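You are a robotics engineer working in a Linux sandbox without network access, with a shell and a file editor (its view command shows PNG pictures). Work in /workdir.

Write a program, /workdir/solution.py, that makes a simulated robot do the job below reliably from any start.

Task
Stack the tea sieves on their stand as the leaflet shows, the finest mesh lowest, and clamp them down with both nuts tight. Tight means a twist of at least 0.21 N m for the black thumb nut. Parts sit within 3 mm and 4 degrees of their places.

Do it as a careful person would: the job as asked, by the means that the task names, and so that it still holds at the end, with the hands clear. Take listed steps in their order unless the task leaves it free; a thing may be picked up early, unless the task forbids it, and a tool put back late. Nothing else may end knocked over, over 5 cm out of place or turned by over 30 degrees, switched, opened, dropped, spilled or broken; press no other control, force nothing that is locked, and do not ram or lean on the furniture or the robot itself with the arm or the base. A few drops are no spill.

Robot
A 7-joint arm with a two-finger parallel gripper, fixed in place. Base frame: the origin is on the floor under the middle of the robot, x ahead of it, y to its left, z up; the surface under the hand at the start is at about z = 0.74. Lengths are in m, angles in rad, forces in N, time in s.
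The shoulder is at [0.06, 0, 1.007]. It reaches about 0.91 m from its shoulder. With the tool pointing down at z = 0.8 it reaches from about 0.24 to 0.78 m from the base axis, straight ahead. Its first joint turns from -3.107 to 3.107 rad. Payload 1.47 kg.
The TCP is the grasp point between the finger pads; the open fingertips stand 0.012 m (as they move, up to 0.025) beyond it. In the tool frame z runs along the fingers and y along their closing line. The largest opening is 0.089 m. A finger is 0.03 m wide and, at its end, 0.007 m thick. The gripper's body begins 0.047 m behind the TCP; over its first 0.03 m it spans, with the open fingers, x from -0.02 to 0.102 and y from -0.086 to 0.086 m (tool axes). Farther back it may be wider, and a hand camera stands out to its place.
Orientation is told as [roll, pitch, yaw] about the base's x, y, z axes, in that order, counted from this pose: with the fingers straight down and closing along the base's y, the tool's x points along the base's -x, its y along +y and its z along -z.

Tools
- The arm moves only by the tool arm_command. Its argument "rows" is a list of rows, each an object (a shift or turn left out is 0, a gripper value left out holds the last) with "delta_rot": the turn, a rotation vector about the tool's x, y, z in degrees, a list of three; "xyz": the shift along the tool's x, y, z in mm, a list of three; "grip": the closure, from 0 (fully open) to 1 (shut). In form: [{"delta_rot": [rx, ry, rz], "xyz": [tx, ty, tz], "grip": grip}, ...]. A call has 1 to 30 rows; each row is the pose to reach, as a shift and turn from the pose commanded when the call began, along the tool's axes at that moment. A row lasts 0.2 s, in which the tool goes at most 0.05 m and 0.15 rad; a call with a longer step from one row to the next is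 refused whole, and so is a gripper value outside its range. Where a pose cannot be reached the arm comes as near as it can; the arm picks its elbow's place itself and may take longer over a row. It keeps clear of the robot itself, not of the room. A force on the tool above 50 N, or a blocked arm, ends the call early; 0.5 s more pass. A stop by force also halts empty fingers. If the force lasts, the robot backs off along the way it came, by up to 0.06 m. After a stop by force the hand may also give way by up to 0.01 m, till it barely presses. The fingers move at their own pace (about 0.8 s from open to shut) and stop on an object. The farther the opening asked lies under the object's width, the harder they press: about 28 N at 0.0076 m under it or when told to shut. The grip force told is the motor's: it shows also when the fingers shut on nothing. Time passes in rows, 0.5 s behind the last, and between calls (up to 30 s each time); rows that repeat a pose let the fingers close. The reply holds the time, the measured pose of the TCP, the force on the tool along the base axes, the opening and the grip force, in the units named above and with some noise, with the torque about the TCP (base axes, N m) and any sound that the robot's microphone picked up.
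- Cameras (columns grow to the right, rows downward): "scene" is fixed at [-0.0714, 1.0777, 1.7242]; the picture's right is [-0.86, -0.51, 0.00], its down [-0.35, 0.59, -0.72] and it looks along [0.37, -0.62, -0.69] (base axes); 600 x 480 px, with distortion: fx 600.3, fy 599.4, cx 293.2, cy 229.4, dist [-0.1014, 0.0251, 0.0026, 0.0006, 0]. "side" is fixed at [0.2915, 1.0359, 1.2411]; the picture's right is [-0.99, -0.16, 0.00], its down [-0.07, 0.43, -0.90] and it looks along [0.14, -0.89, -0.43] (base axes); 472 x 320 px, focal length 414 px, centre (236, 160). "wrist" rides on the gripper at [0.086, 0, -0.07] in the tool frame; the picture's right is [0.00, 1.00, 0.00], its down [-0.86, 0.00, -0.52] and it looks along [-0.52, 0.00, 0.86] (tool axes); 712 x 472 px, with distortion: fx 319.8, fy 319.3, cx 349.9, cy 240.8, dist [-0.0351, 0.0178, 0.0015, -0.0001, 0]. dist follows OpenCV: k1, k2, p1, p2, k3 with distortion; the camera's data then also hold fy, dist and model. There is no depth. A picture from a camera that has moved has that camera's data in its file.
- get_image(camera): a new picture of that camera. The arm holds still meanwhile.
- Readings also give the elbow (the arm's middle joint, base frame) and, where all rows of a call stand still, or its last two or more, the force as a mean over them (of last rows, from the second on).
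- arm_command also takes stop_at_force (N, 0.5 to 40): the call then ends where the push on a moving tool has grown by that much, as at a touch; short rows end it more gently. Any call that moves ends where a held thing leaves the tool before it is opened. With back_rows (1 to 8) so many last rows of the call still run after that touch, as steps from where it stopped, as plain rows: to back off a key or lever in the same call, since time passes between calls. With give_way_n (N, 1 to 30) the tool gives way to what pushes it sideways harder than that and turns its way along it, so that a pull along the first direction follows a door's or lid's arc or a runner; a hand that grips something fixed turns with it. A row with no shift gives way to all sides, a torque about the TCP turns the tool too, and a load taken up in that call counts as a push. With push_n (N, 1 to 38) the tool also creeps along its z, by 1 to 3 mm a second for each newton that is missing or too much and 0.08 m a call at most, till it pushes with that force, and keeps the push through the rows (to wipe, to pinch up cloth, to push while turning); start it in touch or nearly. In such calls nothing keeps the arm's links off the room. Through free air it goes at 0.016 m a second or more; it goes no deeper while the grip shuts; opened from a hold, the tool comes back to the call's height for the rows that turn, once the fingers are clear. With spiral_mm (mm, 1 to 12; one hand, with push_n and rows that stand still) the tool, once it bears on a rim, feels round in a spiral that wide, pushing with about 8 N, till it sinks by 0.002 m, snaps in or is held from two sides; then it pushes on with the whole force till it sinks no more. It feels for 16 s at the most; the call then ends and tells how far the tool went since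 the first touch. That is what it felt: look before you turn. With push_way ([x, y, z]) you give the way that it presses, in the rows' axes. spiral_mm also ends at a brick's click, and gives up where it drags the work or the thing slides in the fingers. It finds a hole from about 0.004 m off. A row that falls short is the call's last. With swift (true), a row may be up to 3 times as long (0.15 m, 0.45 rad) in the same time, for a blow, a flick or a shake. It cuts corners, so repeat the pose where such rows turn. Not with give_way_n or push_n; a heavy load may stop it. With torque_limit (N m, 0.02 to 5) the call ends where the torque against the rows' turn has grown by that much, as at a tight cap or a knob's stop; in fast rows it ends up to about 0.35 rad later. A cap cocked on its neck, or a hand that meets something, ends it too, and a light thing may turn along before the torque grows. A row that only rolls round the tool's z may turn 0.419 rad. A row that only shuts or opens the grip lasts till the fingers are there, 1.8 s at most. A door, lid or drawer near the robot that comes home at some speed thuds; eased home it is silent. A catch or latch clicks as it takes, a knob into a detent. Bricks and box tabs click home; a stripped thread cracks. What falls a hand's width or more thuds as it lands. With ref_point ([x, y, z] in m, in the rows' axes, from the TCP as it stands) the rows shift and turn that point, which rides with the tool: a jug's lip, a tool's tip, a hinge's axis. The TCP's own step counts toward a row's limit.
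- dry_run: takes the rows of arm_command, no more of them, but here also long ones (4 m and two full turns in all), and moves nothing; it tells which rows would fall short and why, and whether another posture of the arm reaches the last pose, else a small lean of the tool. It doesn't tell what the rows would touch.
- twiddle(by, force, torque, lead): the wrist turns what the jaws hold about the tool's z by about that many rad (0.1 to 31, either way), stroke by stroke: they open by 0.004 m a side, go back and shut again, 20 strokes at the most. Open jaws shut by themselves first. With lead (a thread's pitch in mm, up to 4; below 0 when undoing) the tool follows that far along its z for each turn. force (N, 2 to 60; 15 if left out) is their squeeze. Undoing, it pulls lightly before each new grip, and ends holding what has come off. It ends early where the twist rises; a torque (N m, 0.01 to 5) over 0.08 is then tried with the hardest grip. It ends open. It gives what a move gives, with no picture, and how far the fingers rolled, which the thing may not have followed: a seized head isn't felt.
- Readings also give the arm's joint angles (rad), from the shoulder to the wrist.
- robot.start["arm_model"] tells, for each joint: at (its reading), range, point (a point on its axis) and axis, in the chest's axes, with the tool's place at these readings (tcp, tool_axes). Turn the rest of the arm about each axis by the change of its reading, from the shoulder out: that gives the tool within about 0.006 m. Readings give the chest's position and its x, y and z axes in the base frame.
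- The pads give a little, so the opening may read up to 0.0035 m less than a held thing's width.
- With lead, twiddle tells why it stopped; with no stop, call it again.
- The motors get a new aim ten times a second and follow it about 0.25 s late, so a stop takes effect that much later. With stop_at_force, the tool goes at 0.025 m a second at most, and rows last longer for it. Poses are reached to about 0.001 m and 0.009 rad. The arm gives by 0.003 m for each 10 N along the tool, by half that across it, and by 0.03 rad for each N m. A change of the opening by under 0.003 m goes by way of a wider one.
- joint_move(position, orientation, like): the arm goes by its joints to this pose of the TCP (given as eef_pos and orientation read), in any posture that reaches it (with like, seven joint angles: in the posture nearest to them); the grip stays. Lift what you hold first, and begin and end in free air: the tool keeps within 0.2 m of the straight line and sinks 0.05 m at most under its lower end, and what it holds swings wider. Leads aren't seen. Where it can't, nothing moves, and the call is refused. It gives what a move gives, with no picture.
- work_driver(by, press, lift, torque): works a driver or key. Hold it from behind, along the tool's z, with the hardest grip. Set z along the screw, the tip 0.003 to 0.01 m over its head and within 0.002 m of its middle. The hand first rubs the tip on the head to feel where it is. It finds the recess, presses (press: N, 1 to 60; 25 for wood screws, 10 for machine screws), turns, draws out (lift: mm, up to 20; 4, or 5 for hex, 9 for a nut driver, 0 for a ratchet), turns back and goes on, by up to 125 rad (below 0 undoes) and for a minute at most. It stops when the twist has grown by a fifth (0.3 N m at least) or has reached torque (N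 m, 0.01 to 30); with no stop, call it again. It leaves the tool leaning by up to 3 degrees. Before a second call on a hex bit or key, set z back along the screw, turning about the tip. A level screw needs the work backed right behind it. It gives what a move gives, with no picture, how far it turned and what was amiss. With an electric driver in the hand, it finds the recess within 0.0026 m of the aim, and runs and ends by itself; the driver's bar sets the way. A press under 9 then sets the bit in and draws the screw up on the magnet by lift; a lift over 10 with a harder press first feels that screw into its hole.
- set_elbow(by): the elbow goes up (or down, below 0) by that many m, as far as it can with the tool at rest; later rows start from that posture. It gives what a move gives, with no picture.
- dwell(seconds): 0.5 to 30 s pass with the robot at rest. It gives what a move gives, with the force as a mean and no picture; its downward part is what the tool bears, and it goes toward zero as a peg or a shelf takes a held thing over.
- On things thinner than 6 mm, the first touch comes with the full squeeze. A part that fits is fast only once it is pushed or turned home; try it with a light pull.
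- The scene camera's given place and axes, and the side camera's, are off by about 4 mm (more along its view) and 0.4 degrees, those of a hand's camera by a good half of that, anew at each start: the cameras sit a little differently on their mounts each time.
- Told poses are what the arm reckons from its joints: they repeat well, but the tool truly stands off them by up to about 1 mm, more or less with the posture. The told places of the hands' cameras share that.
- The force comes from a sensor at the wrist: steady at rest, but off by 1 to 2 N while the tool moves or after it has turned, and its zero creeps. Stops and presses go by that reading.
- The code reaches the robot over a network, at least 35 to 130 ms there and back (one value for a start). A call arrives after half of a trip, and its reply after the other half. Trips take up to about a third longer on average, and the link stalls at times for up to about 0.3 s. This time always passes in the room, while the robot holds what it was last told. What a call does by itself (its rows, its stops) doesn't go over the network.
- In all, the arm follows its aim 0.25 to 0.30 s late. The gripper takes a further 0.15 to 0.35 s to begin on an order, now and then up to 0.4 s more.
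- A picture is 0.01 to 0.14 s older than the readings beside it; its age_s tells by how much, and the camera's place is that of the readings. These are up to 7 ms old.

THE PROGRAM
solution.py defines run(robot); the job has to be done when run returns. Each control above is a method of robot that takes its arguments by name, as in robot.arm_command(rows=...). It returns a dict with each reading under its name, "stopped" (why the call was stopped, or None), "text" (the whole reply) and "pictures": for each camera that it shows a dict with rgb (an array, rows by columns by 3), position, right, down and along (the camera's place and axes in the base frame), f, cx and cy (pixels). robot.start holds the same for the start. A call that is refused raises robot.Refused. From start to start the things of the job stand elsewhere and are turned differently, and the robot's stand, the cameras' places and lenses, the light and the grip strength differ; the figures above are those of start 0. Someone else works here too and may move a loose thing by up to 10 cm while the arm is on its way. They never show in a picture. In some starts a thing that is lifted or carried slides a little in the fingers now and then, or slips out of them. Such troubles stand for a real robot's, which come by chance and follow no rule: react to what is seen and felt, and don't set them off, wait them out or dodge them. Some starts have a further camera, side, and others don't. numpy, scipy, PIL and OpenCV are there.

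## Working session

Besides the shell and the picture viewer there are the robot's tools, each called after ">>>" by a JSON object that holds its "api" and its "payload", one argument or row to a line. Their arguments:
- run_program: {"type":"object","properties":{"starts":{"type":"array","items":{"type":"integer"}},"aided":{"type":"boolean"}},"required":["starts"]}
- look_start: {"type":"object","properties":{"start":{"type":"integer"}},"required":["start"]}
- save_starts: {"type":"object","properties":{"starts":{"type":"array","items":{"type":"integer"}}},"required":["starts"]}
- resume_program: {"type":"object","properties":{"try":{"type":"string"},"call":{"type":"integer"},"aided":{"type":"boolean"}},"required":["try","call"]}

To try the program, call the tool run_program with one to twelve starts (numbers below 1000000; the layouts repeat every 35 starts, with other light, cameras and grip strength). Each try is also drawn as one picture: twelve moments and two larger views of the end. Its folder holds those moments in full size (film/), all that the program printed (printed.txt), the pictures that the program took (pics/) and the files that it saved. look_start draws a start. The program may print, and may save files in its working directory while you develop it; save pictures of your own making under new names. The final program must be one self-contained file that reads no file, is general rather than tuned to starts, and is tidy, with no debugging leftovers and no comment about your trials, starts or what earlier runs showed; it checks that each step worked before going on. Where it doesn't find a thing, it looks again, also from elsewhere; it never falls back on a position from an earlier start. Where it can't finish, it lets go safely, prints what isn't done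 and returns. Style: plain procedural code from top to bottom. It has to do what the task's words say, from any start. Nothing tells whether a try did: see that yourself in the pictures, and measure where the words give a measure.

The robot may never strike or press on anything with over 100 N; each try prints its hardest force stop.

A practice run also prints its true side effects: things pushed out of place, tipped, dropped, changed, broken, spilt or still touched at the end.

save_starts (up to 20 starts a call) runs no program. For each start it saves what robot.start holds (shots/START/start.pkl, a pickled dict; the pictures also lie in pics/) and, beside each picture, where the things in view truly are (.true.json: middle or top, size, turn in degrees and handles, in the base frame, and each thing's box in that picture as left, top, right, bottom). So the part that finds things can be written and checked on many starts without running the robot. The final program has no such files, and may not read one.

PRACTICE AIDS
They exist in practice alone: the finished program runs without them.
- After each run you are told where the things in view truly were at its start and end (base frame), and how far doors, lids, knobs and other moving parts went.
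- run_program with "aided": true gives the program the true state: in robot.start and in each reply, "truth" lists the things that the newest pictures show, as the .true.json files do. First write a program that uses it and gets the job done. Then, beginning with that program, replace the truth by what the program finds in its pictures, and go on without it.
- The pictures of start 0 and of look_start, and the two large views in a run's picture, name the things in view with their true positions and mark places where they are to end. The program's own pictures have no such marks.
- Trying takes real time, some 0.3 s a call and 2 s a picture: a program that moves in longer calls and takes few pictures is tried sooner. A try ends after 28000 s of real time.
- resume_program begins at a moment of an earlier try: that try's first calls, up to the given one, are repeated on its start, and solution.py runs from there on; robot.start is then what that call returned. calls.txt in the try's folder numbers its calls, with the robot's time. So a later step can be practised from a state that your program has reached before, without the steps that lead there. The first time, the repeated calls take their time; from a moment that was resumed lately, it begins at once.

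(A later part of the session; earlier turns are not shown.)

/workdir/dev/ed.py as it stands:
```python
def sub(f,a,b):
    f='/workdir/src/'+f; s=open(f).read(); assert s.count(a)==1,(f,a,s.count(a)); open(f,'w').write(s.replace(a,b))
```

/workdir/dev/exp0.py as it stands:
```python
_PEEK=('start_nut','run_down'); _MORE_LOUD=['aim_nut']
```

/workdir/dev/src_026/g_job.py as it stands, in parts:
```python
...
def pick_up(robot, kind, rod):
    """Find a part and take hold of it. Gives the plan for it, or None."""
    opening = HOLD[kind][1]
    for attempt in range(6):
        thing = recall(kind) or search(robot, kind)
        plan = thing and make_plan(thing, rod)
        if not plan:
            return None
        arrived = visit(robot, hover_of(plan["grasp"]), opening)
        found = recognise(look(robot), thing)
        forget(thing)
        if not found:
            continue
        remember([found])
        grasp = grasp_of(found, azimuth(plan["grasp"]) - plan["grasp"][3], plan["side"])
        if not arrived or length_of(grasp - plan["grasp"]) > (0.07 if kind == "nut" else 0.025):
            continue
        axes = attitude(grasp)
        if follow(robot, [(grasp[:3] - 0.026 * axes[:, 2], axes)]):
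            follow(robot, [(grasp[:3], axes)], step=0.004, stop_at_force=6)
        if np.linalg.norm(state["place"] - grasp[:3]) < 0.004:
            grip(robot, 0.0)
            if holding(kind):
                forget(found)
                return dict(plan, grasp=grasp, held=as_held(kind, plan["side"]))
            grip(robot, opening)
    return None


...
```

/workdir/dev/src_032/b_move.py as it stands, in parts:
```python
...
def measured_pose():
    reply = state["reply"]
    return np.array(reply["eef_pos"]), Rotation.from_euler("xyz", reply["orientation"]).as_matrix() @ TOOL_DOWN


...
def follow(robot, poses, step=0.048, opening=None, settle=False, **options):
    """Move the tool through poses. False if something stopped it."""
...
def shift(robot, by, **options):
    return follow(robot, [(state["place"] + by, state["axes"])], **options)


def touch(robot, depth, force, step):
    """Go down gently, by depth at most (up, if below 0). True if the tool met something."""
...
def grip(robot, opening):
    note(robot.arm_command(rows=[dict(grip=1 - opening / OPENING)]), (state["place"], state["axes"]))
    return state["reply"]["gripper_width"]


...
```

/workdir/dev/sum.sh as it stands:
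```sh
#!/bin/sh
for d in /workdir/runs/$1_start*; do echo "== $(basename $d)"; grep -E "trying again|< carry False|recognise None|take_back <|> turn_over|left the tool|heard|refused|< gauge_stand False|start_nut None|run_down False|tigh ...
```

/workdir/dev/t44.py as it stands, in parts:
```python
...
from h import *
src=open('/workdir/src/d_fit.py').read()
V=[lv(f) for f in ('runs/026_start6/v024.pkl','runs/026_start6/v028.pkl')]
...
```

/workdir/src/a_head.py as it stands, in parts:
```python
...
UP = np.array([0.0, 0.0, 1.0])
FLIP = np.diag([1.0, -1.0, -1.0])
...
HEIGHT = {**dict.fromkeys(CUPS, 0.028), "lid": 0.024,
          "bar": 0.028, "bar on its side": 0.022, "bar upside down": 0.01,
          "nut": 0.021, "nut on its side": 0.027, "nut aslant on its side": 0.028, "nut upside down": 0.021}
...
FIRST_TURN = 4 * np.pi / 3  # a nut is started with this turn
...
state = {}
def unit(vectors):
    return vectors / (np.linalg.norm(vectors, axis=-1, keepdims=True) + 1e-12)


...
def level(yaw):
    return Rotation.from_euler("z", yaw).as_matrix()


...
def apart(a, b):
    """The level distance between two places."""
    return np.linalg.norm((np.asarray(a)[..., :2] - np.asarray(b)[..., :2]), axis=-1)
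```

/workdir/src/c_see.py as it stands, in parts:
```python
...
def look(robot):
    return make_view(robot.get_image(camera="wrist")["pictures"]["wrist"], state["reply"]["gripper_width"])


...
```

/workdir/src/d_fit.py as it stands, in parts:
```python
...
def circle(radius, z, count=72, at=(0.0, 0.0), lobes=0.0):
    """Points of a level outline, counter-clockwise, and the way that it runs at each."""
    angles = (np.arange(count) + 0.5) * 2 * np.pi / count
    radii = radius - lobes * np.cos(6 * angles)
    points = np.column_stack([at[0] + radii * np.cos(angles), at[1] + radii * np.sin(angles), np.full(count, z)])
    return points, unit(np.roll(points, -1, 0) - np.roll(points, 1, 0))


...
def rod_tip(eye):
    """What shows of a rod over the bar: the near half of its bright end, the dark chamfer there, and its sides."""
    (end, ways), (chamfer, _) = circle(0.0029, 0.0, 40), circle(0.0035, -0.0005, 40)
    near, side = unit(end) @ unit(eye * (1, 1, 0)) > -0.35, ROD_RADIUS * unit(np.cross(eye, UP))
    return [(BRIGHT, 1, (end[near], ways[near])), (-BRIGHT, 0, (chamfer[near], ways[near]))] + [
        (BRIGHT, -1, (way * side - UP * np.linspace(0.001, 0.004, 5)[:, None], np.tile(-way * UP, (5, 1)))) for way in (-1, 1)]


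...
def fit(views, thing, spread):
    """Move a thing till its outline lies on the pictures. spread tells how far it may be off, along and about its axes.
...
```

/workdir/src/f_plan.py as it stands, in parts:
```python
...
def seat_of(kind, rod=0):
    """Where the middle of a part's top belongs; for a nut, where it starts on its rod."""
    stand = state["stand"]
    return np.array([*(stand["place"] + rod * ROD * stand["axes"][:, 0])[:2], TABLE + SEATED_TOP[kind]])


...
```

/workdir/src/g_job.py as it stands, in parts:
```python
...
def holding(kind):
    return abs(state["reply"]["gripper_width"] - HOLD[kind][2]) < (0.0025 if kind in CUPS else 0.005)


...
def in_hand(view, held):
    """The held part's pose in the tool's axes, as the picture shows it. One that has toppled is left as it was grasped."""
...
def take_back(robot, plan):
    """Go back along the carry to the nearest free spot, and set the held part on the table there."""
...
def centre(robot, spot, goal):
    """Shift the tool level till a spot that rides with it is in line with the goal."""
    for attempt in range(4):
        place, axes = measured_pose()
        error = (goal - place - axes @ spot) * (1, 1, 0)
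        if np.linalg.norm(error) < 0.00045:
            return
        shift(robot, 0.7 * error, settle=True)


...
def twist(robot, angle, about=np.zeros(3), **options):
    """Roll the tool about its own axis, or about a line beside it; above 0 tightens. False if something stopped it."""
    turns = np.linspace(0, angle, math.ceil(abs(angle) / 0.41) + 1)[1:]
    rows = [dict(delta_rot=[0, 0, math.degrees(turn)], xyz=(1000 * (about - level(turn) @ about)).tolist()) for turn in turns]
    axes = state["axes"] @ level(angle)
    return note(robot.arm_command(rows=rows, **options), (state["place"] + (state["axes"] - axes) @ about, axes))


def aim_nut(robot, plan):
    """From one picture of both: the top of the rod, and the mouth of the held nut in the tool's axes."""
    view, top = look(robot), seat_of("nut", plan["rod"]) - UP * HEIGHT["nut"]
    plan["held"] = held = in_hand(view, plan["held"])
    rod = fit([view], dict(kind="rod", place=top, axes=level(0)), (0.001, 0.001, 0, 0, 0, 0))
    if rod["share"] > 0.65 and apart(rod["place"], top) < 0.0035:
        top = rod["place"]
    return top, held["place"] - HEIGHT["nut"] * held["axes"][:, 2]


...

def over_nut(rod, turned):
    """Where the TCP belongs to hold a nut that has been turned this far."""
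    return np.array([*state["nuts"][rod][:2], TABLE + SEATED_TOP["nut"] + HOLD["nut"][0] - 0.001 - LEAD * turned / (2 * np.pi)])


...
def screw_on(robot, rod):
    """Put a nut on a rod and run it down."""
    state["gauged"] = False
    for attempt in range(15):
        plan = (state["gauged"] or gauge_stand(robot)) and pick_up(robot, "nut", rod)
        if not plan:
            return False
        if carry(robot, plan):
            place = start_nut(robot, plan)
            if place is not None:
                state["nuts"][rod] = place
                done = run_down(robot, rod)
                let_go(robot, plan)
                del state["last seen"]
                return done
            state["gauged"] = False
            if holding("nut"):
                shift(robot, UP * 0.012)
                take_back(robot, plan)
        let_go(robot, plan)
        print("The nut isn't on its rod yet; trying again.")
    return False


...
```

```bash
cd /workdir/dev; cp -r ../src src_050; python - <<'EOF'
from ed import sub
s=open('/workdir/src/g_job.py').read()
a=s.index('def aim_nut'); b=s.index('def over_nut')
new='''def mouth_of(view, plan):
    """The mouth of the held nut in the tool's axes, or None if the picture doesn't show the nut."""
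    plan["held"] = held = in_hand(view, plan["held"])
    return held["place"] - HEIGHT["nut"] * held["axes"][:, 2] if held["shown"] else None


def settle_nut(robot, plan):
    """Loosen the fingers just over the rod, so that the nut centres itself, and grip it again. Gives its mouth, or None."""
    hover, axes, nudge = state["place"], level(plan["heading"]) @ FLIP, np.zeros(3)
    for attempt in range(3):
        view, top = look(robot), seat_of("nut", plan["rod"]) - UP * HEIGHT["nut"]
        rod, mouth = fit([view], dict(kind="rod", place=top, axes=level(0)), (0.001, 0.001, 0, 0, 0, 0)), mouth_of(view, plan)
        if mouth is None or rod["share"] < 0.45 or apart(rod["place"], top) > 0.004:
            break
        top = rod["place"] + nudge
        follow(robot, [(top + UP * gap - axes @ mouth, axes) for gap in (0.006, 0.0016)], settle=True)
        centre(robot, mouth, top)
        grip(robot, 0.03)
        shift(robot, -UP * 0.003, settle=True)
        grip(robot, 0.0)
        mouth = mouth_of(look(robot), plan)
        if mouth is None or not holding("nut"):
            break
        slid = (state["place"] + axes @ mouth - top) * (1, 1, 0)
        if np.linalg.norm(slid) < 0.0023:
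            return mouth
        nudge -= 0.001 * unit(slid)
        shift(robot, UP * (hover[2] - state["place"][2]), step=0.004, settle=True)
    return None


def start_nut(robot, plan):
    """Set the held nut on its rod and turn it on till it holds against a light pull. Gives the rod's place, or None."""
    hover = state["place"]
    for attempt in range(3):
        mouth = settle_nut(robot, plan)
        if mouth is None:
            break
        first = measured_pose()
        twist(robot, FIRST_TURN, mouth, push_n=5)
        last = measured_pose()
        state["place"] = np.array([*state["place"][:2], last[0][2]])
        touch(robot, -0.006, 5, 0.0007)
        if not holding("nut"):
            break
        if state["reply"]["eef_pos"][2] < last[0][2] + 0.0013:
            return np.mean([place + turned @ (mouth * (1, 1, 0)) for place, turned in (first, last)], 0)
        shift(robot, UP * (hover[2] - state["place"][2]))
        twist(robot, -FIRST_TURN, mouth)
    shift(robot, UP * (hover[2] - state["place"][2]), step=0.004)
    return None


'''
open('/workdir/src/g_job.py','w').write(s[:a]+new+s[b:])
sub('g_job.py','''            if holding("nut"):
                shift(robot, UP * 0.012)
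                take_back(robot, plan)
        let_go''','''            if holding("nut"):
                take_back(robot, plan)
        let_go''')
sub('d_fit.py','circle(0.0029, 0.0, 40), circle(0.0035, -0.0005, 40)','circle(0.0029, -0.0004, 40), circle(0.0035, -0.0009, 40)')
EOF
grep -n "NUDGES" ../src/*.py; grep -n -A14 "> start_nut" ../runs/040_start35/printed.txt | cut -c1-210 | head -60
```

```text
../src/g_job.py:296:NUDGES = [np.zeros(3)] * 2 + [0.0017 * level(k * 2.4)[:, 0] for k in range(5)]
../src/g_job.py:312:    for nudge in NUDGES:
400:  > start_nut  <plan nut pinch=[0 0 0] grasp=[ 0.4378 -0.2272  0.7695 -1.3849] end=[ 0.3117  0.0488  0.8115 -1.5136] seat=True cost=0.30>
401-    > aim_nut  <plan nut pinch=[0 0 0] grasp=[ 0.4378 -0.2272  0.7695 -1.3849] end=[ 0.3117  0.0488  0.8115 -1.5136] seat=True cost=0.30>
402-      #200 image
403-      < in_hand <nut [-0.001  -0.      0.0092] yaw=-0.0 tilt=0.7 sh=1.00> world=[0.4881 0.044  0.9755] TRUE [[0.353, -0.273, 0.75] yaw=149.0 tilt=0] [[0.487, 0.045, 0.966] yaw=38.0 tilt=0] STAND [[0.487, 0.
404-    < aim_nut (array([0.4861, 0.0452, 0.933 ]), array([-0.0012, -0.    ,  0.0302]))  cpu=0.1
405-    #201 t=326.6 arm_c 2  pos=[0.4853 0.0463 0.9664] w=0.0268 g=28 F=[ 0.2 -0.1 -0.2] Mz=0.000 j7=-1.623  
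406-    > centre  [-0.0012 -0.      0.0302] [0.4861 0.0452 0.933 ]
407-      #202 t=327.7 arm_c 2  pos=[0.4864 0.0471 0.9666] w=0.0268 g=28 F=[ 0.1  0.  -0.1] Mz=0.000 j7=-1.621  
408-      #203 t=328.7 arm_c 2  pos=[0.4868 0.0457 0.9666] w=0.0268 g=29 F=[ 0.  -0.2 -0.1] Mz=0.000 j7=-1.623  
409-      #204 t=329.8 arm_c 2  pos=[0.4854 0.0463 0.9666] w=0.0268 g=28 F=[ 0.  -0.1  0.2] Mz=0.000 j7=-1.623  
410-      #205 t=330.8 arm_c 2  pos=[0.4854 0.0463 0.9666] w=0.0268 g=28 F=[ 0.1 -0.1  0. ] Mz=0.010 j7=-1.623  
411-    < centre None  cpu=0.0
412-    #206 t=332.5 arm_c 8 {'stop_at_force': 4} pos=[0.4855 0.0454 0.9613] w=0.0268 g=28 F=[-0.5 -0.7 -0.3] Mz=-0.020 j7=-1.625 STOP stopped in row 6: the force on the tool changed by as much as was asked; th
413-    #207 t=335.6 arm_c 11 {'push_n': 5} pos=[0.4852 0.0438 0.9606] w=0.0268 g=28 F=[-1.2 -2.4  3.4] Mz=0.040 j7=2.538  
414-    #208 t=337.8 arm_c 7 {'stop_at_force': 5} pos=[0.4852 0.0438 0.9606] w=0.0268 g=28 F=[-0.2 -0.3 -1.2] Mz=-0.020 j7=2.538 STOP stopped in row 7: the force on the tool changed by as much as was asked; the
--
477:  > start_nut  <plan nut pinch=[0 0 0] grasp=[ 0.3526 -0.2729  0.7695 -1.2504] end=[ 0.3134  0.178   0.8115 -1.3777] seat=True cost=0.45>
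478-    > aim_nut  <plan nut pinch=[0 0 0] grasp=[ 0.3526 -0.2729  0.7695 -1.2504] end=[ 0.3134  0.178   0.8115 -1.3777] seat=True cost=0.45>
479-      #255 image
480-      < in_hand <nut [-0.0014 -0.0001  0.0094] yaw=-0.0 tilt=0.7 sh=0.96> world=[0.4896 0.1753 0.9753] TRUE [[0.489, 0.176, 0.966] yaw=-126.0 tilt=0] [[0.486, 0.045, 0.936] yaw=108.0 tilt=0] STAND [[0.487, 
481-    < aim_nut (array([0.4883, 0.1762, 0.933 ]), array([-0.0017, -0.0001,  0.0304]))  cpu=0.1
482-    #256 t=433.9 arm_c 2  pos=[0.488  0.1783 0.9672] w=0.0268 g=28 F=[ 0.3 -0.3 -0.2] Mz=0.010 j7=-1.602  
483-    > centre  [-0.0017 -0.0001  0.0304] [0.4883 0.1762 0.933 ]
484-      #257 t=435.0 arm_c 2  pos=[0.4872 0.177  0.9671] w=0.0268 g=28 F=[ 0.2 -0.2 -0.2] Mz=0.010 j7=-1.606  
485-      #258 t=436.0 arm_c 2  pos=[0.4877 0.1785 0.9674] w=0.0268 g=29 F=[ 0.1 -0.2 -0.3] Mz=0.010 j7=-1.602  
486-      #259 t=437.1 arm_c 2  pos=[0.4882 0.177  0.9672] w=0.0268 g=28 F=[ 0.2 -0.2  0. ] Mz=0.010 j7=-1.604  
487-      #260 t=438.1 arm_c 2  pos=[0.4878 0.1783 0.967 ] w=0.0268 g=28 F=[ 0.2 -0.2 -0.2] Mz=0.010 j7=-1.602  
488-    < centre None  cpu=0.0
489-    #261 t=440.1 arm_c 8 {'stop_at_force': 4} pos=[0.488  0.1772 0.9611] w=0.0268 g=28 F=[ 0.3 -0.3  0.2] Mz=-0.030 j7=-1.602 STOP stopped in row 7: the force on the tool changed by as much as was asked; th
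490-    #262 t=443.2 arm_c 11 {'push_n': 5} pos=[0.4878 0.1756 0.9603] w=0.0268 g=28 F=[ 1.3 -0.2  3. ] Mz=0.040 j7=2.587  
491-    #263 t=445.0 arm_c 7 {'stop_at_force': 5} pos=[0.4878 0.1756 0.9603] w=0.0268 g=28 F=[ 1.  -0.2  0.1] Mz=-0.030 j7=2.585 STOP stopped in row 6: the force on the tool changed by as much as was asked; the
```

```bash
cd /workdir/dev; python - <<'EOF'
from ed import sub
sub('g_job.py','''    for attempt in range(4):
        place, axes = measured_pose()
        error = (goal - place - axes @ spot) * (1, 1, 0)
        if np.linalg.norm(error) < 0.00045:''','''    for attempt in range(6):
        place, axes = measured_pose()
        error = (goal - place - axes @ spot) * (1, 1, 0)
        if np.linalg.norm(error) < 0.0004 + 0.00008 * attempt:''')
EOF
echo "_PEEK=('start_nut','run_down'); _MORE_LOUD=['settle_nut']" > exp0.py; ./mk.sh dev/exp0.py
```

```text
1480 solution.py
```

>>> {"api": "run_program", "payload": {
  "starts": [38,44,45,46,47,48,49,50],
  "aided": true
}}

```text
start 38: the program ran to its end; ended at 769 s after 418 calls; force stops 0; side effects: none; picture: runs/055_start38/film.png
truly, at the start (base frame, m): sieve stand middle [0.321, 0.431, 0.836], turned -45.0 degrees; sieve pan middle [0.673, 0.279, 0.754], turned 151.0 degrees; black test sieve middle [0.087, 0.46, 0.754], turned 34.0 degrees; yellow test sieve middle [0.354, 0.191, 0.754], turned 29.0 degrees; green test sieve middle [0.053, 0.759, 0.754], turned 150.0 degrees; blue test sieve middle [0.49, 0.303, 0.754], turned 119.0 degrees; red test sieve middle [0.189, 0.561, 0.754], turned 153.0 degrees; sieve lid middle [-0.043, 0.585, 0.752], turned -124.0 degrees; clamp bar middle [0.237, 0.355, 0.754], turned -39.0 degrees; black thumb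 nut middle [0.467, 0.125, 0.75], turned 4.0 degrees; black thumb nut middle [0.419, 0.032, 0.75], turned -32.0 degrees
truly, at the end (base frame, m): sieve stand middle [0.321, 0.431, 0.836], turned -46.0 degrees; sieve pan middle [0.322, 0.43, 0.77], turned 170.0 degrees; black test sieve middle [0.321, 0.429, 0.792], turned -13.0 degrees; yellow test sieve middle [0.322, 0.429, 0.814], turned 72.0 degrees; green test sieve middle [0.322, 0.43, 0.836], turned 87.0 degrees; blue test sieve middle [0.321, 0.431, 0.858], turned 141.0 degrees; red test sieve middle [0.32, 0.432, 0.88], turned 124.0 degrees; sieve lid middle [0.32, 0.432, 0.9], turned -154.0 degrees; clamp bar middle [0.322, 0.431, 0.911], turned 135.0 degrees; black thumb nut middle [0.367, 0.384, 0.935], turned -139.0 degrees; black thumb nut middle [0.275, 0.478, 0.935], turned 106.0 degrees

start 44: the program ran to its end; ended at 644 s after 347 calls; force stops 0; side effects: none; picture: runs/055_start44/film.png
truly, at the start (base frame, m): sieve stand middle [0.527, 0.414, 0.836], turned -45.0 degrees; sieve pan middle [0.854, 0.219, 0.754], turned 94.0 degrees; black test sieve middle [0.265, 0.455, 0.754], turned -100.0 degrees; yellow test sieve middle [0.554, 0.201, 0.754], turned -19.0 degrees; green test sieve middle [0.249, 0.683, 0.754], turned -132.0 degrees; blue test sieve middle [0.707, 0.276, 0.754], turned -132.0 degrees; red test sieve middle [0.397, 0.558, 0.754], turned 150.0 degrees; sieve lid middle [0.158, 0.557, 0.752], turned 43.0 degrees; clamp bar middle [0.435, 0.318, 0.754], turned -29.0 degrees; black thumb nut middle [0.673, 0.139, 0.75], turned 139.0 degrees; black thumb nut middle [0.767, 0.106, 0.75], turned -60.0 degrees
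truly, at the end (base frame, m): sieve stand middle [0.527, 0.414, 0.836], turned -45.0 degrees; sieve pan middle [0.526, 0.413, 0.77], turned 124.0 degrees; black test sieve middle [0.526, 0.413, 0.792], turned -160.0 degrees; yellow test sieve middle [0.526, 0.413, 0.814], turned 10.0 degrees; green test sieve middle [0.526, 0.412, 0.836], turned -176.0 degrees; blue test sieve middle [0.526, 0.413, 0.858], turned -103.0 degrees; red test sieve middle [0.526, 0.414, 0.88], turned 160.0 degrees; sieve lid middle [0.526, 0.414, 0.9], turned 9.0 degrees; clamp bar middle [0.527, 0.414, 0.911], turned -45.0 degrees; black thumb nut middle [0.573, 0.367, 0.935], turned 21.0 degrees; black thumb nut middle [0.48, 0.461, 0.935], turned 39.0 degrees

start 45: the program ran to its end; ended at 763 s after 414 calls; force stops 0; side effects: none; picture: runs/055_start45/film.png
truly, at the start (base frame, m): sieve stand middle [0.456, 0.414, 0.836], turned -45.0 degrees; sieve pan middle [0.787, 0.303, 0.754], turned -38.0 degrees; black test sieve middle [0.268, 0.482, 0.754], turned -26.0 degrees; yellow test sieve middle [0.566, 0.188, 0.754], turned 108.0 degrees; green test sieve middle [0.249, 0.691, 0.754], turned 140.0 degrees; blue test sieve middle [0.64, 0.45, 0.754], turned -164.0 degrees; red test sieve middle [0.381, 0.573, 0.754], turned 133.0 degrees; sieve lid middle [0.129, 0.573, 0.752], turned -109.0 degrees; clamp bar middle [0.36, 0.303, 0.754], turned -46.0 degrees; black thumb nut middle [0.434, 0.163, 0.75], turned -37.0 degrees; black thumb nut middle [0.697, 0.244, 0.75], turned 134.0 degrees
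truly, at the end (base frame, m): sieve stand middle [0.456, 0.414, 0.836], turned -45.0 degrees; sieve pan middle [0.455, 0.413, 0.77], turned -9.0 degrees; black test sieve middle [0.455, 0.414, 0.792], turned -56.0 degrees; yellow test sieve middle [0.455, 0.413, 0.814], turned 138.0 degrees; green test sieve middle [0.455, 0.413, 0.836], turned 110.0 degrees; blue test sieve middle [0.455, 0.414, 0.858], turned 180.0 degrees; red test sieve middle [0.455, 0.415, 0.88], turned 133.0 degrees; sieve lid middle [0.454, 0.415, 0.9], turned -142.0 degrees; clamp bar middle [0.456, 0.414, 0.911], turned -45.0 degrees; black thumb nut middle [0.409, 0.461, 0.935], turned 107.0 degrees; black thumb nut middle [0.503, 0.367, 0.935], turned -70.0 degrees

start 46: the program ran to its end; ended at 594 s after 318 calls; force stops 0; side effects: none; picture: runs/055_start46/film.png
truly, at the start (base frame, m): sieve stand middle [0.292, 0.472, 0.836], turned -45.0 degrees; sieve pan middle [0.624, 0.3, 0.754], turned 159.0 degrees; black test sieve middle [0.068, 0.497, 0.754], turned -141.0 degrees; yellow test sieve middle [0.324, 0.232, 0.754], turned 32.0 degrees; green test sieve middle [0.071, 0.721, 0.754], turned -37.0 degrees; blue test sieve middle [0.464, 0.367, 0.754], turned 117.0 degrees; red test sieve middle [0.178, 0.614, 0.754], turned 105.0 degrees; sieve lid middle [-0.06, 0.586, 0.752], turned -26.0 degrees; clamp bar middle [0.186, 0.396, 0.754], turned -72.0 degrees; black thumb nut middle [0.41, 0.082, 0.75], turned -58.0 degrees; black thumb nut middle [0.634, 0.128, 0.75], turned -29.0 degrees
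truly, at the end (base frame, m): sieve stand middle [0.292, 0.472, 0.836], turned -45.0 degrees; sieve pan middle [0.293, 0.471, 0.77], turned -156.0 degrees; black test sieve middle [0.292, 0.472, 0.792], turned 173.0 degrees; yellow test sieve middle [0.292, 0.472, 0.814], turned 77.0 degrees; green test sieve middle [0.292, 0.471, 0.836], turned -67.0 degrees; blue test sieve middle [0.293, 0.472, 0.858], turned 132.0 degrees; red test sieve middle [0.292, 0.472, 0.88], turned 105.0 degrees; sieve lid middle [0.292, 0.473, 0.9], turned -56.0 degrees; clamp bar middle [0.293, 0.472, 0.911], turned -45.0 degrees; black thumb nut middle [0.339, 0.425, 0.935], turned 150.0 degrees; black thumb nut middle [0.246, 0.518, 0.935], turned 122.0 degrees; sieve leaflet middle [0.275, 0.8, 0.873], turned -48.0 degrees

start 47: the program ran to its end; ended at 759 s after 433 calls; force stops 0; side effects: none; picture: runs/055_start47/film.png
truly, at the start (base frame, m): sieve stand middle [0.666, 0.029, 0.836], turned -176.0 degrees; sieve pan middle [0.76, -0.126, 0.754], turned -124.0 degrees; black test sieve middle [0.454, 0.189, 0.754], turned -58.0 degrees; yellow test sieve middle [0.442, -0.174, 0.754], turned -106.0 degrees; green test sieve middle [0.666, 0.381, 0.754], turned -168.0 degrees; blue test sieve middle [0.592, -0.134, 0.754], turned -2.0 degrees; red test sieve middle [0.616, 0.185, 0.754], turned 43.0 degrees; sieve lid middle [0.482, 0.349, 0.752], turned -83.0 degrees; clamp bar middle [0.444, 0.002, 0.754], turned -103.0 degrees; black thumb nut middle [0.584, -0.242, 0.75], turned -176.0 degrees; black thumb nut middle [0.717, -0.236, 0.75], turned -81.0 degrees
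truly, at the end (base frame, m): sieve stand middle [0.666, 0.029, 0.836], turned -176.0 degrees; sieve pan middle [0.666, 0.029, 0.77], turned -95.0 degrees; black test sieve middle [0.666, 0.03, 0.792], turned -24.0 degrees; yellow test sieve middle [0.666, 0.029, 0.814], turned -135.0 degrees; green test sieve middle [0.666, 0.029, 0.836], turned 147.0 degrees; blue test sieve middle [0.666, 0.03, 0.858], turned -14.0 degrees; red test sieve middle [0.666, 0.029, 0.88], turned 40.0 degrees; sieve lid middle [0.667, 0.03, 0.9], turned -98.0 degrees; clamp bar middle [0.666, 0.03, 0.911], turned -176.0 degrees; black thumb nut middle [0.732, 0.033, 0.935], turned 176.0 degrees; black thumb nut middle [0.6, 0.025, 0.935], turned 93.0 degrees; sieve leaflet middle [0.905, 0.233, 0.873], turned -89.0 degrees

start 48: the program ran to its end; ended at 588 s after 309 calls; force stops 0; side effects: none; picture: runs/055_start48/film.png
truly, at the start (base frame, m): sieve stand middle [0.463, 0.424, 0.836], turned -43.0 degrees; sieve pan middle [0.837, 0.245, 0.754], turned -2.0 degrees; black test sieve middle [0.277, 0.395, 0.754], turned -152.0 degrees; yellow test sieve middle [0.517, 0.234, 0.754], turned 44.0 degrees; green test sieve middle [0.201, 0.681, 0.754], turned -23.0 degrees; blue test sieve middle [0.698, 0.339, 0.754], turned 53.0 degrees; red test sieve middle [0.347, 0.56, 0.754], turned 49.0 degrees; sieve lid middle [0.128, 0.525, 0.752], turned -55.0 degrees; clamp bar middle [0.439, 0.17, 0.754], turned 124.0 degrees; black thumb nut middle [0.693, 0.202, 0.75], turned -42.0 degrees; black thumb nut middle [0.608, 0.145, 0.75], turned 179.0 degrees
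truly, at the end (base frame, m): sieve stand middle [0.463, 0.424, 0.836], turned -43.0 degrees; sieve pan middle [0.464, 0.423, 0.77], turned 27.0 degrees; black test sieve middle [0.464, 0.423, 0.792], turned 178.0 degrees; yellow test sieve middle [0.464, 0.423, 0.814], turned 104.0 degrees; green test sieve middle [0.464, 0.423, 0.836], turned -69.0 degrees; blue test sieve middle [0.463, 0.424, 0.858], turned 66.0 degrees; red test sieve middle [0.463, 0.424, 0.88], turned 34.0 degrees; sieve lid middle [0.463, 0.424, 0.9], turned -85.0 degrees; clamp bar middle [0.463, 0.424, 0.911], turned 137.0 degrees; black thumb nut middle [0.415, 0.469, 0.935], turned 33.0 degrees; black thumb nut middle [0.512, 0.379, 0.935], turned 25.0 degrees

start 49: the program ran to its end; ended at 701 s after 382 calls; force stops 0; side effects: none; picture: runs/055_start49/film.png
truly, at the start (base frame, m): sieve stand middle [0.595, -0.016, 0.836], turned 179.0 degrees; sieve pan middle [0.722, -0.411, 0.754], turned 14.0 degrees; black test sieve middle [0.406, 0.186, 0.754], turned 38.0 degrees; yellow test sieve middle [0.462, -0.224, 0.754], turned -9.0 degrees; green test sieve middle [0.646, 0.318, 0.754], turned -9.0 degrees; blue test sieve middle [0.676, -0.206, 0.754], turned 43.0 degrees; red test sieve middle [0.591, 0.146, 0.754], turned 149.0 degrees; sieve lid middle [0.481, 0.393, 0.752], turned 30.0 degrees; clamp bar middle [0.431, -0.024, 0.754], turned -50.0 degrees; black thumb nut middle [0.566, -0.283, 0.75], turned 63.0 degrees; black thumb nut middle [0.56, -0.195, 0.75], turned -43.0 degrees
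truly, at the end (base frame, m): sieve stand middle [0.595, -0.016, 0.836], turned 178.0 degrees; sieve pan middle [0.596, -0.016, 0.77], turned 133.0 degrees; black test sieve middle [0.597, -0.016, 0.792], turned 84.0 degrees; yellow test sieve middle [0.597, -0.015, 0.814], turned -12.0 degrees; green test sieve middle [0.597, -0.015, 0.836], turned -53.0 degrees; blue test sieve middle [0.597, -0.015, 0.858], turned 56.0 degrees; red test sieve middle [0.597, -0.015, 0.88], turned -136.0 degrees; sieve lid middle [0.597, -0.015, 0.9], turned 0.0 degrees; clamp bar middle [0.594, -0.015, 0.911], turned -2.0 degrees; black thumb nut middle [0.661, -0.017, 0.935], turned 170.0 degrees; black thumb nut middle [0.529, -0.014, 0.935], turned -167.0 degrees

start 50: the program ran to its end; ended at 690 s after 358 calls; force stops 0; side effects: none; picture: runs/055_start50/film.png
truly, at the start (base frame, m): sieve stand middle [0.491, 0.378, 0.836], turned -45.0 degrees; sieve pan middle [0.803, 0.234, 0.754], turned 90.0 degrees; black test sieve middle [0.265, 0.443, 0.754], turned 17.0 degrees; yellow test sieve middle [0.554, 0.196, 0.754], turned -130.0 degrees; green test sieve middle [0.236, 0.701, 0.754], turned -21.0 degrees; blue test sieve middle [0.678, 0.463, 0.754], turned 52.0 degrees; red test sieve middle [0.383, 0.56, 0.754], turned 160.0 degrees; sieve lid middle [0.129, 0.566, 0.752], turned 30.0 degrees; clamp bar middle [0.353, 0.312, 0.754], turned -177.0 degrees; black thumb nut middle [0.625, 0.132, 0.75], turned -171.0 degrees; black thumb nut middle [0.754, 0.07, 0.75], turned 146.0 degrees
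truly, at the end (base frame, m): sieve stand middle [0.491, 0.379, 0.836], turned -45.0 degrees; sieve pan middle [0.491, 0.378, 0.77], turned 122.0 degrees; black test sieve middle [0.491, 0.379, 0.792], turned -27.0 degrees; yellow test sieve middle [0.491, 0.379, 0.814], turned -99.0 degrees; green test sieve middle [0.491, 0.379, 0.836], turned -63.0 degrees; blue test sieve middle [0.491, 0.378, 0.858], turned 53.0 degrees; red test sieve middle [0.49, 0.379, 0.88], turned 131.0 degrees; sieve lid middle [0.49, 0.38, 0.9], turned -15.0 degrees; clamp bar middle [0.491, 0.379, 0.911], turned 135.0 degrees; black thumb nut middle [0.538, 0.332, 0.935], turned -71.0 degrees; black thumb nut middle [0.445, 0.425, 0.935], turned -27.0 degrees
```

```bash
cd /workdir; dev/sum.sh 055; for d in runs/055_start*; do echo $d; grep -E "PEEK|< settle_nut" $d/printed.txt | cut -c1-200; done
```

```text
== 055_start38
#30 t=54.6 arm_c 30  pos=[0.5154 0.2064 0.8161] w=0.0000 g=21 STOP stopped in row 14: the held thing left the tool
< carry False  cpu=0.0
The pan isn't in its place yet; trying again.
< search <pan [0.5991 0.2336 0.768 ] yaw=0.0 tilt=0.0 sh=0.83> TRUE [[0.6, 0.235, 0.754] yaw=151.0 tilt=0]
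< is_seated False TRUE [[0.322, 0.429, 0.836] yaw=89.0 tilt=0]
The green isn't in its place yet; trying again.
< is_seated False TRUE [[0.322, 0.429, 0.836] yaw=88.0 tilt=0]
The green isn't in its place yet; trying again.
< is_seated False TRUE [[0.322, 0.429, 0.858] yaw=144.0 tilt=0]
The blue isn't in its place yet; trying again.
< is_seated False TRUE [[0.322, 0.429, 0.858] yaw=142.0 tilt=0]
The blue isn't in its place yet; trying again.
> turn_over  <plan bar pinch=[-0.07  0.    0.  ] grasp=[0.1835 0.398  0.777  1.9528] end=[ 0.6172  0.0559  0.819  -1.5708] seat=False cost=1.18>
< carry False  cpu=0.1
The bar isn't in its place yet; trying again.
< search <bar [0.6094 0.124  0.768 ] yaw=95.8 tilt=0.0 sh=1.00> TRUE [[0.61, 0.124, 0.754] yaw=96.0 tilt=0]
== 055_start44
< search <yellow [0.5532 0.2021 0.768 ] yaw=0.0 tilt=0.0 sh=0.86> TRUE [[0.554, 0.201, 0.754] yaw=-19.0 tilt=0]
< recognise None TRUE [[0.489, 0.577, 0.754] yaw=145.0 tilt=0]
< search <red [0.4871 0.5761 0.768 ] yaw=0.0 tilt=0.0 sh=0.88> TRUE [[0.489, 0.577, 0.754] yaw=145.0 tilt=0]
== 055_start45
< is_seated False TRUE [[0.455, 0.412, 0.858] yaw=-180.0 tilt=0]
The blue isn't in its place yet; trying again.
#181 t=277.8 arm_c 7  pos=[0.3319 0.2903 0.8196] w=0.0000 g=22 STOP stopped in row 7: the held thing left the tool
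< carry False  cpu=0.0
The bar isn't in its place yet; trying again.
< search <bar [0.3519 0.2927 0.768 ] yaw=152.3 tilt=0.0 sh=1.00> TRUE [[0.355, 0.293, 0.754] yaw=-28.0 tilt=0]
#284 t=456.7 arm_c 20  pos=[0.3885 0.2342 0.8116] w=0.0000 g=21 STOP stopped in row 10: the held thing left the tool
< carry False  cpu=0.0
The nut isn't on its rod yet; trying again.
< search <nut [0.4269 0.2014 0.761 ] yaw=-10.2 tilt=0.0 sh=0.92> TRUE [[0.429, 0.2, 0.753] yaw=-14.0 tilt=69] [[0.503, 0.367, 0.936] yaw=-159.0 tilt=0]
> turn_over  <plan nut aslant on its side pinch=[0.006 0.    0.   ] grasp=[ 0.4296  0.2096  0.77   -0.8071] end=[ 0.6088  0.1113  0.812  -1.5708] seat=False cost=2.34>
< carry False  cpu=0.0
The nut isn't on its rod yet; trying again.
< search <nut [0.6044 0.1271 0.761 ] yaw=8.8 tilt=0.0 sh=1.00> TRUE [[0.606, 0.127, 0.75] yaw=11.0 tilt=0] [[0.503, 0.367, 0.936] yaw=-159.0 tilt=0]
== 055_start46
== 055_start47
#47 t=68.2 arm_c 16  pos=[0.514  0.2188 0.8164] w=0.0000 g=22 STOP stopped in row 8: the held thing left the tool
< carry False  cpu=0.0
The black isn't in its place yet; trying again.
< search <black [0.4538 0.1906 0.768 ] yaw=0.0 tilt=0.0 sh=0.68> TRUE [[0.453, 0.191, 0.754] yaw=-57.0 tilt=0]
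#113 t=165.9 arm_c 11  pos=[ 0.6764 -0.155   0.8158] w=0.0000 g=23 STOP stopped in row 11: the held thing left the tool
< carry False  cpu=0.0
The blue isn't in its place yet; trying again.
< search <blue [ 0.6221 -0.1241  0.768 ] yaw=0.0 tilt=0.0 sh=0.71> TRUE [[0.622, -0.123, 0.754] yaw=-14.0 tilt=0]
#156 t=234.8 arm_c 9  pos=[0.6504 0.2085 0.8159] w=0.0000 g=23 STOP stopped in row 9: the held thing left the tool
< carry False  cpu=0.0
The red isn't in its place yet; trying again.
< search <red [0.6228 0.1903 0.768 ] yaw=0.0 tilt=0.0 sh=0.75> TRUE [[0.622, 0.191, 0.754] yaw=41.0 tilt=0]
< carry False  cpu=0.0
The nut isn't on its rod yet; trying again.
< search <nut upside down [ 0.6433 -0.2073  0.761 ] yaw=-9.1 tilt=0.0 sh=0.96> TRUE [[0.643, -0.205, 0.75] yaw=-126.0 tilt=180] [[0.6, 0.025, 0.936] yaw=-16.0 tilt=0]
> turn_over  <plan nut upside down pinch=[0.004 0.    0.   ] grasp=[ 0.6449 -0.2024  0.767  -1.295 ] end=[ 0.5514 -0.2685  0.809  -1.5708] seat=False cost=0.36>
< carry False  cpu=0.0
The nut isn't on its rod yet; trying again.
< search <nut on its side [ 0.5673 -0.2623  0.767 ] yaw=48.5 tilt=0.0 sh=0.99> TRUE [[0.565, -0.264, 0.753] yaw=139.0 tilt=90] [[0.6, 0.025, 0.936] yaw=-16.0 tilt=0]
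> turn_over  <plan nut on its side pinch=[0.006 0.    0.   ] grasp=[ 0.5709 -0.2566  0.769  -1.3223] end=[ 0.5514 -0.2685  0.811  -1.5708] seat=False cost=0.28>
< carry False  cpu=0.0
The nut isn't on its rod yet; trying again.
< search <nut [ 0.5538 -0.2652  0.761 ] yaw=15.7 tilt=0.0 sh=1.00> TRUE [[0.554, -0.264, 0.75] yaw=78.0 tilt=0] [[0.6, 0.025, 0.936] yaw=-16.0 tilt=0]
== 055_start48
== 055_start49
< is_seated False TRUE [[0.597, -0.016, 0.814] yaw=-11.0 tilt=0]
The yellow isn't in its place yet; trying again.
< is_seated False TRUE [[0.597, -0.015, 0.836] yaw=-52.0 tilt=0]
The green isn't in its place yet; trying again.
< search <red [0.5895 0.1509 0.7614] yaw=0.2 tilt=7.2 sh=0.85> TRUE [[0.591, 0.146, 0.754] yaw=149.0 tilt=0]
== 055_start50
< search <yellow [0.5522 0.1974 0.768 ] yaw=0.0 tilt=0.0 sh=0.86> TRUE [[0.554, 0.196, 0.754] yaw=-130.0 tilt=0]
#206 t=341.3 arm_c 30  pos=[0.4381 0.1934 0.8106] w=0.0000 g=19 STOP stopped in row 29: the held thing left the tool
< carry False  cpu=0.0
The nut isn't on its rod yet; trying again.
< search <nut [0.4818 0.1622 0.761 ] yaw=-10.5 tilt=0.0 sh=0.95> TRUE [[0.538, 0.332, 0.936] yaw=-104.0 tilt=0] [[0.484, 0.162, 0.75] yaw=169.0 tilt=0]
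runs/055_start38
    < settle_nut [-0.0002  0.0002  0.0294]  cpu=0.1
  PEEK start_nut [0.321 0.431] -46.0  1,-1|  0,-2|  1,-2|  1,-1|  0, 0| -1, 1| -1, 1|  1,-1| [(0.941, 143.0), (0.75, -32.0)]
  PEEK run_down [0.321 0.431] -46.0  1,-1|  0,-2|  1,-2|  1,-1|  0, 0| -1, 1| -1, 1|  1,-1| [(0.936, 93.0), (0.75, -32.0)]
    < settle_nut [-0.0012  0.0001  0.0314]  cpu=0.1
  PEEK start_nut [0.321 0.431] -46.0  1,-1|  0,-2|  1,-2|  1,-1|  0, 0| -1, 1| -1, 1|  1,-1| [(0.936, 93.0), (0.941, 157.0)]
  PEEK run_down [0.321 0.431] -46.0  1,-1|  0,-2|  1,-2|  1,-1|  0, 0| -1, 1| -1, 1|  1,-1| [(0.936, 93.0), (0.936, 107.0)]
runs/055_start44
    < settle_nut [ 0.0006 -0.0001  0.0294]  cpu=0.1
  PEEK start_nut [0.527 0.414] -45.0 -1,-1| -1,-1| -1,-1| -1,-2| -1,-1| -1, 0| -1,-1|  0, 0| [(0.941, -53.0), (0.75, -60.0)]
  PEEK run_down [0.527 0.414] -45.0 -1,-1| -1,-1| -1,-1| -1,-2| -1,-1| -1, 0| -1, 0|  0, 0| [(0.936, -103.0), (0.75, -60.0)]
    < settle_nut [-0.0002  0.      0.0304]  cpu=0.1
  PEEK start_nut [0.527 0.414] -45.0 -1,-1| -1,-1| -1,-1| -1,-2| -1,-1| -1, 0| -1,-1|  0, 0| [(0.936, -103.0), (0.941, 80.0)]
  PEEK run_down [0.527 0.414] -45.0 -1,-1| -1,-1| -1,-1|  0,-2| -1,-1| -1, 0| -1, 0|  0, 0| [(0.936, -103.0), (0.936, 29.0)]
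runs/055_start45
    < settle_nut [0.0003 0.0001 0.0313]  cpu=0.1
  PEEK start_nut [0.456 0.414] -45.0 -1,-1| -1, 0| -1,-1| -1,-1| -1, 0| -1, 0| -2, 1|  0, 0| [(0.75, -37.0), (0.941, -108.0)]
  PEEK run_down [0.456 0.414] -45.0 -1,-1| -1, 0| -1,-1| -1,-1| -1, 0| -1, 0| -2, 1|  0, 0| [(0.75, -37.0), (0.936, -159.0)]
    < settle_nut [-0.0011  0.      0.03  ]  cpu=0.1
  PEEK start_nut [0.456 0.414] -45.0 -1,-1| -1, 0| -1,-1| -1,-1| -1, 0| -1, 0| -2, 1|  0, 0| [(0.941, 144.0), (0.936, -159.0)]
  PEEK run_down [0.456 0.414] -45.0 -1,-1| -1, 0| -1,-1| -1,-1| -1, 0| -1, 0| -2, 1|  0, 0| [(0.936, 94.0), (0.936, -159.0)]
runs/055_start46
    < settle_nut [0.0008 0.0001 0.0288]  cpu=0.1
  PEEK start_nut [0.292 0.472] -45.0  1,-1|  0, 0|  0, 0|  0,-1|  1, 0|  0, 0|  0, 1|  1, 0| [(0.941, 89.0), (0.75, -29.0)]
  PEEK run_down [0.292 0.472] -45.0  1,-1|  0, 0|  0, 0|  0,-1|  1, 0|  0, 0|  0, 1|  1, 0| [(0.936, 38.0), (0.75, -29.0)]
    < settle_nut [-0.0001  0.      0.0285]  cpu=0.1
  PEEK start_nut [0.292 0.472] -45.0  1,-1|  0, 0|  0, 0|  0,-1|  1, 0|  0, 0|  0, 1|  1, 0| [(0.936, 38.0), (0.941, 162.0)]
  PEEK run_down [0.292 0.472] -45.0  1,-1|  0, 0|  0, 0|  0,-1|  1, 0|  0, 0|  0, 1|  1, 0| [(0.936, 38.0), (0.936, 112.0)]
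runs/055_start47
    < settle_nut [0.0008 0.0001 0.0292]  cpu=0.1
  PEEK start_nut [0.666 0.029] -176.0  0, 0|  0, 1|  0, 0|  0, 0|  0, 1|  0, 0|  0, 0|  0, 1| [(0.75, -126.0), (0.941, 35.0)]
  PEEK run_down [0.666 0.029] -176.0  0, 0|  0, 1|  0, 0|  0, 0|  0, 1|  0, 0|  0, 0|  0, 1| [(0.75, -126.0), (0.936, -16.0)]
    < settle_nut [0.0007 0.0001 0.03  ]  cpu=0.1
  PEEK start_nut [0.666 0.029] -176.0  0, 0|  0, 1|  0, 0|  0, 0|  0, 1|  0, 0|  0, 0|  0, 1| [(0.941, -145.0), (0.936, -16.0)]
  PEEK run_down [0.666 0.029] -176.0  0, 0|  0, 1|  0, 0|  0, 0|  0, 1|  0, 0|  0, 0|  0, 1| [(0.936, 164.0), (0.936, -16.0)]
runs/055_start48
    < settle_nut [ 0.0012 -0.0001  0.0304]  cpu=0.1
  PEEK start_nut [0.463 0.424] -43.0  1,-1|  1,-1|  1,-1|  1,-1|  0, 0|  0, 0|  1, 0|  0, 0| [(0.75, -42.0), (0.941, -49.0)]
  PEEK run_down [0.463 0.424] -43.0  1,-1|  1,-1|  1,-1|  1,-1|  0, 0|  0, 0|  1, 0|  0, 0| [(0.75, -42.0), (0.936, -98.0)]
    < settle_nut [ 0.0003 -0.0001  0.0313]  cpu=0.1
  PEEK start_nut [0.463 0.424] -43.0  1,-1|  1,-1|  1,-1|  1,-1|  0, 0|  0, 0|  1, 0|  0, 0| [(0.941, 85.0), (0.936, -98.0)]
  PEEK run_down [0.463 0.424] -43.0  1,-1|  1,-1|  1,-1|  1,-1|  0, 0|  0, 0|  1, 0|  0, 0| [(0.936, 34.0), (0.936, -98.0)]
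runs/055_start49
    < settle_nut [-0.0015  0.      0.0302]  cpu=0.1
  PEEK start_nut [ 0.595 -0.016] 179.0  1, 0|  2, 0|  2, 1|  2, 1|  2, 1|  1, 1|  2, 1| -1, 1| [(0.75, 63.0), (0.941, 150.0)]
  PEEK run_down [ 0.595 -0.016] 179.0  1, 0|  2, 0|  2, 1|  2, 1|  2, 1|  1, 1|  2, 1| -1, 1| [(0.75, 63.0), (0.936, 100.0)]
    < settle_nut [-0.0007  0.      0.0297]  cpu=0.1
  PEEK start_nut [ 0.595 -0.016] 179.0  1, 0|  2, 0|  2, 1|  2, 1|  2, 1|  1, 1|  2, 1| -1, 1| [(0.941, -150.0), (0.936, 100.0)]
  PEEK run_down [ 0.595 -0.016] 179.0  1, 0|  2, 0|  2, 1|  2, 1|  2, 1|  1, 1|  2, 1| -1, 1| [(0.936, 160.0), (0.936, 100.0)]
runs/055_start50
    < settle_nut [-0.001   0.0001  0.0305]  cpu=0.1
  PEEK start_nut [0.491 0.378] -45.0  0, 0|  0, 1| -1, 1|  0, 1|  0, 0| -1, 1| -1, 2|  0, 1| [(0.941, -53.0), (0.75, 169.0)]
  PEEK run_down [0.491 0.378] -45.0  0, 0|  0, 1|  0, 1|  0, 1|  0, 0| -1, 1| -1, 2|  0, 1| [(0.936, -104.0), (0.75, 169.0)]
    < settle_nut [-0.0009  0.0001  0.0294]  cpu=0.1
  PEEK start_nut [0.491 0.379] -45.0  0,-1|  0, 0|  0, 0|  0, 0|  0,-1| -1, 0| -1, 1|  0, 0| [(0.936, -104.0), (0.941, -40.0)]
  PEEK run_down [0.491 0.379] -45.0  0,-1|  0, 0|  0, 0|  0, 0|  0,-1| -1, 0| -1, 1|  0, 0| [(0.936, -104.0), (0.936, -90.0)]
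```

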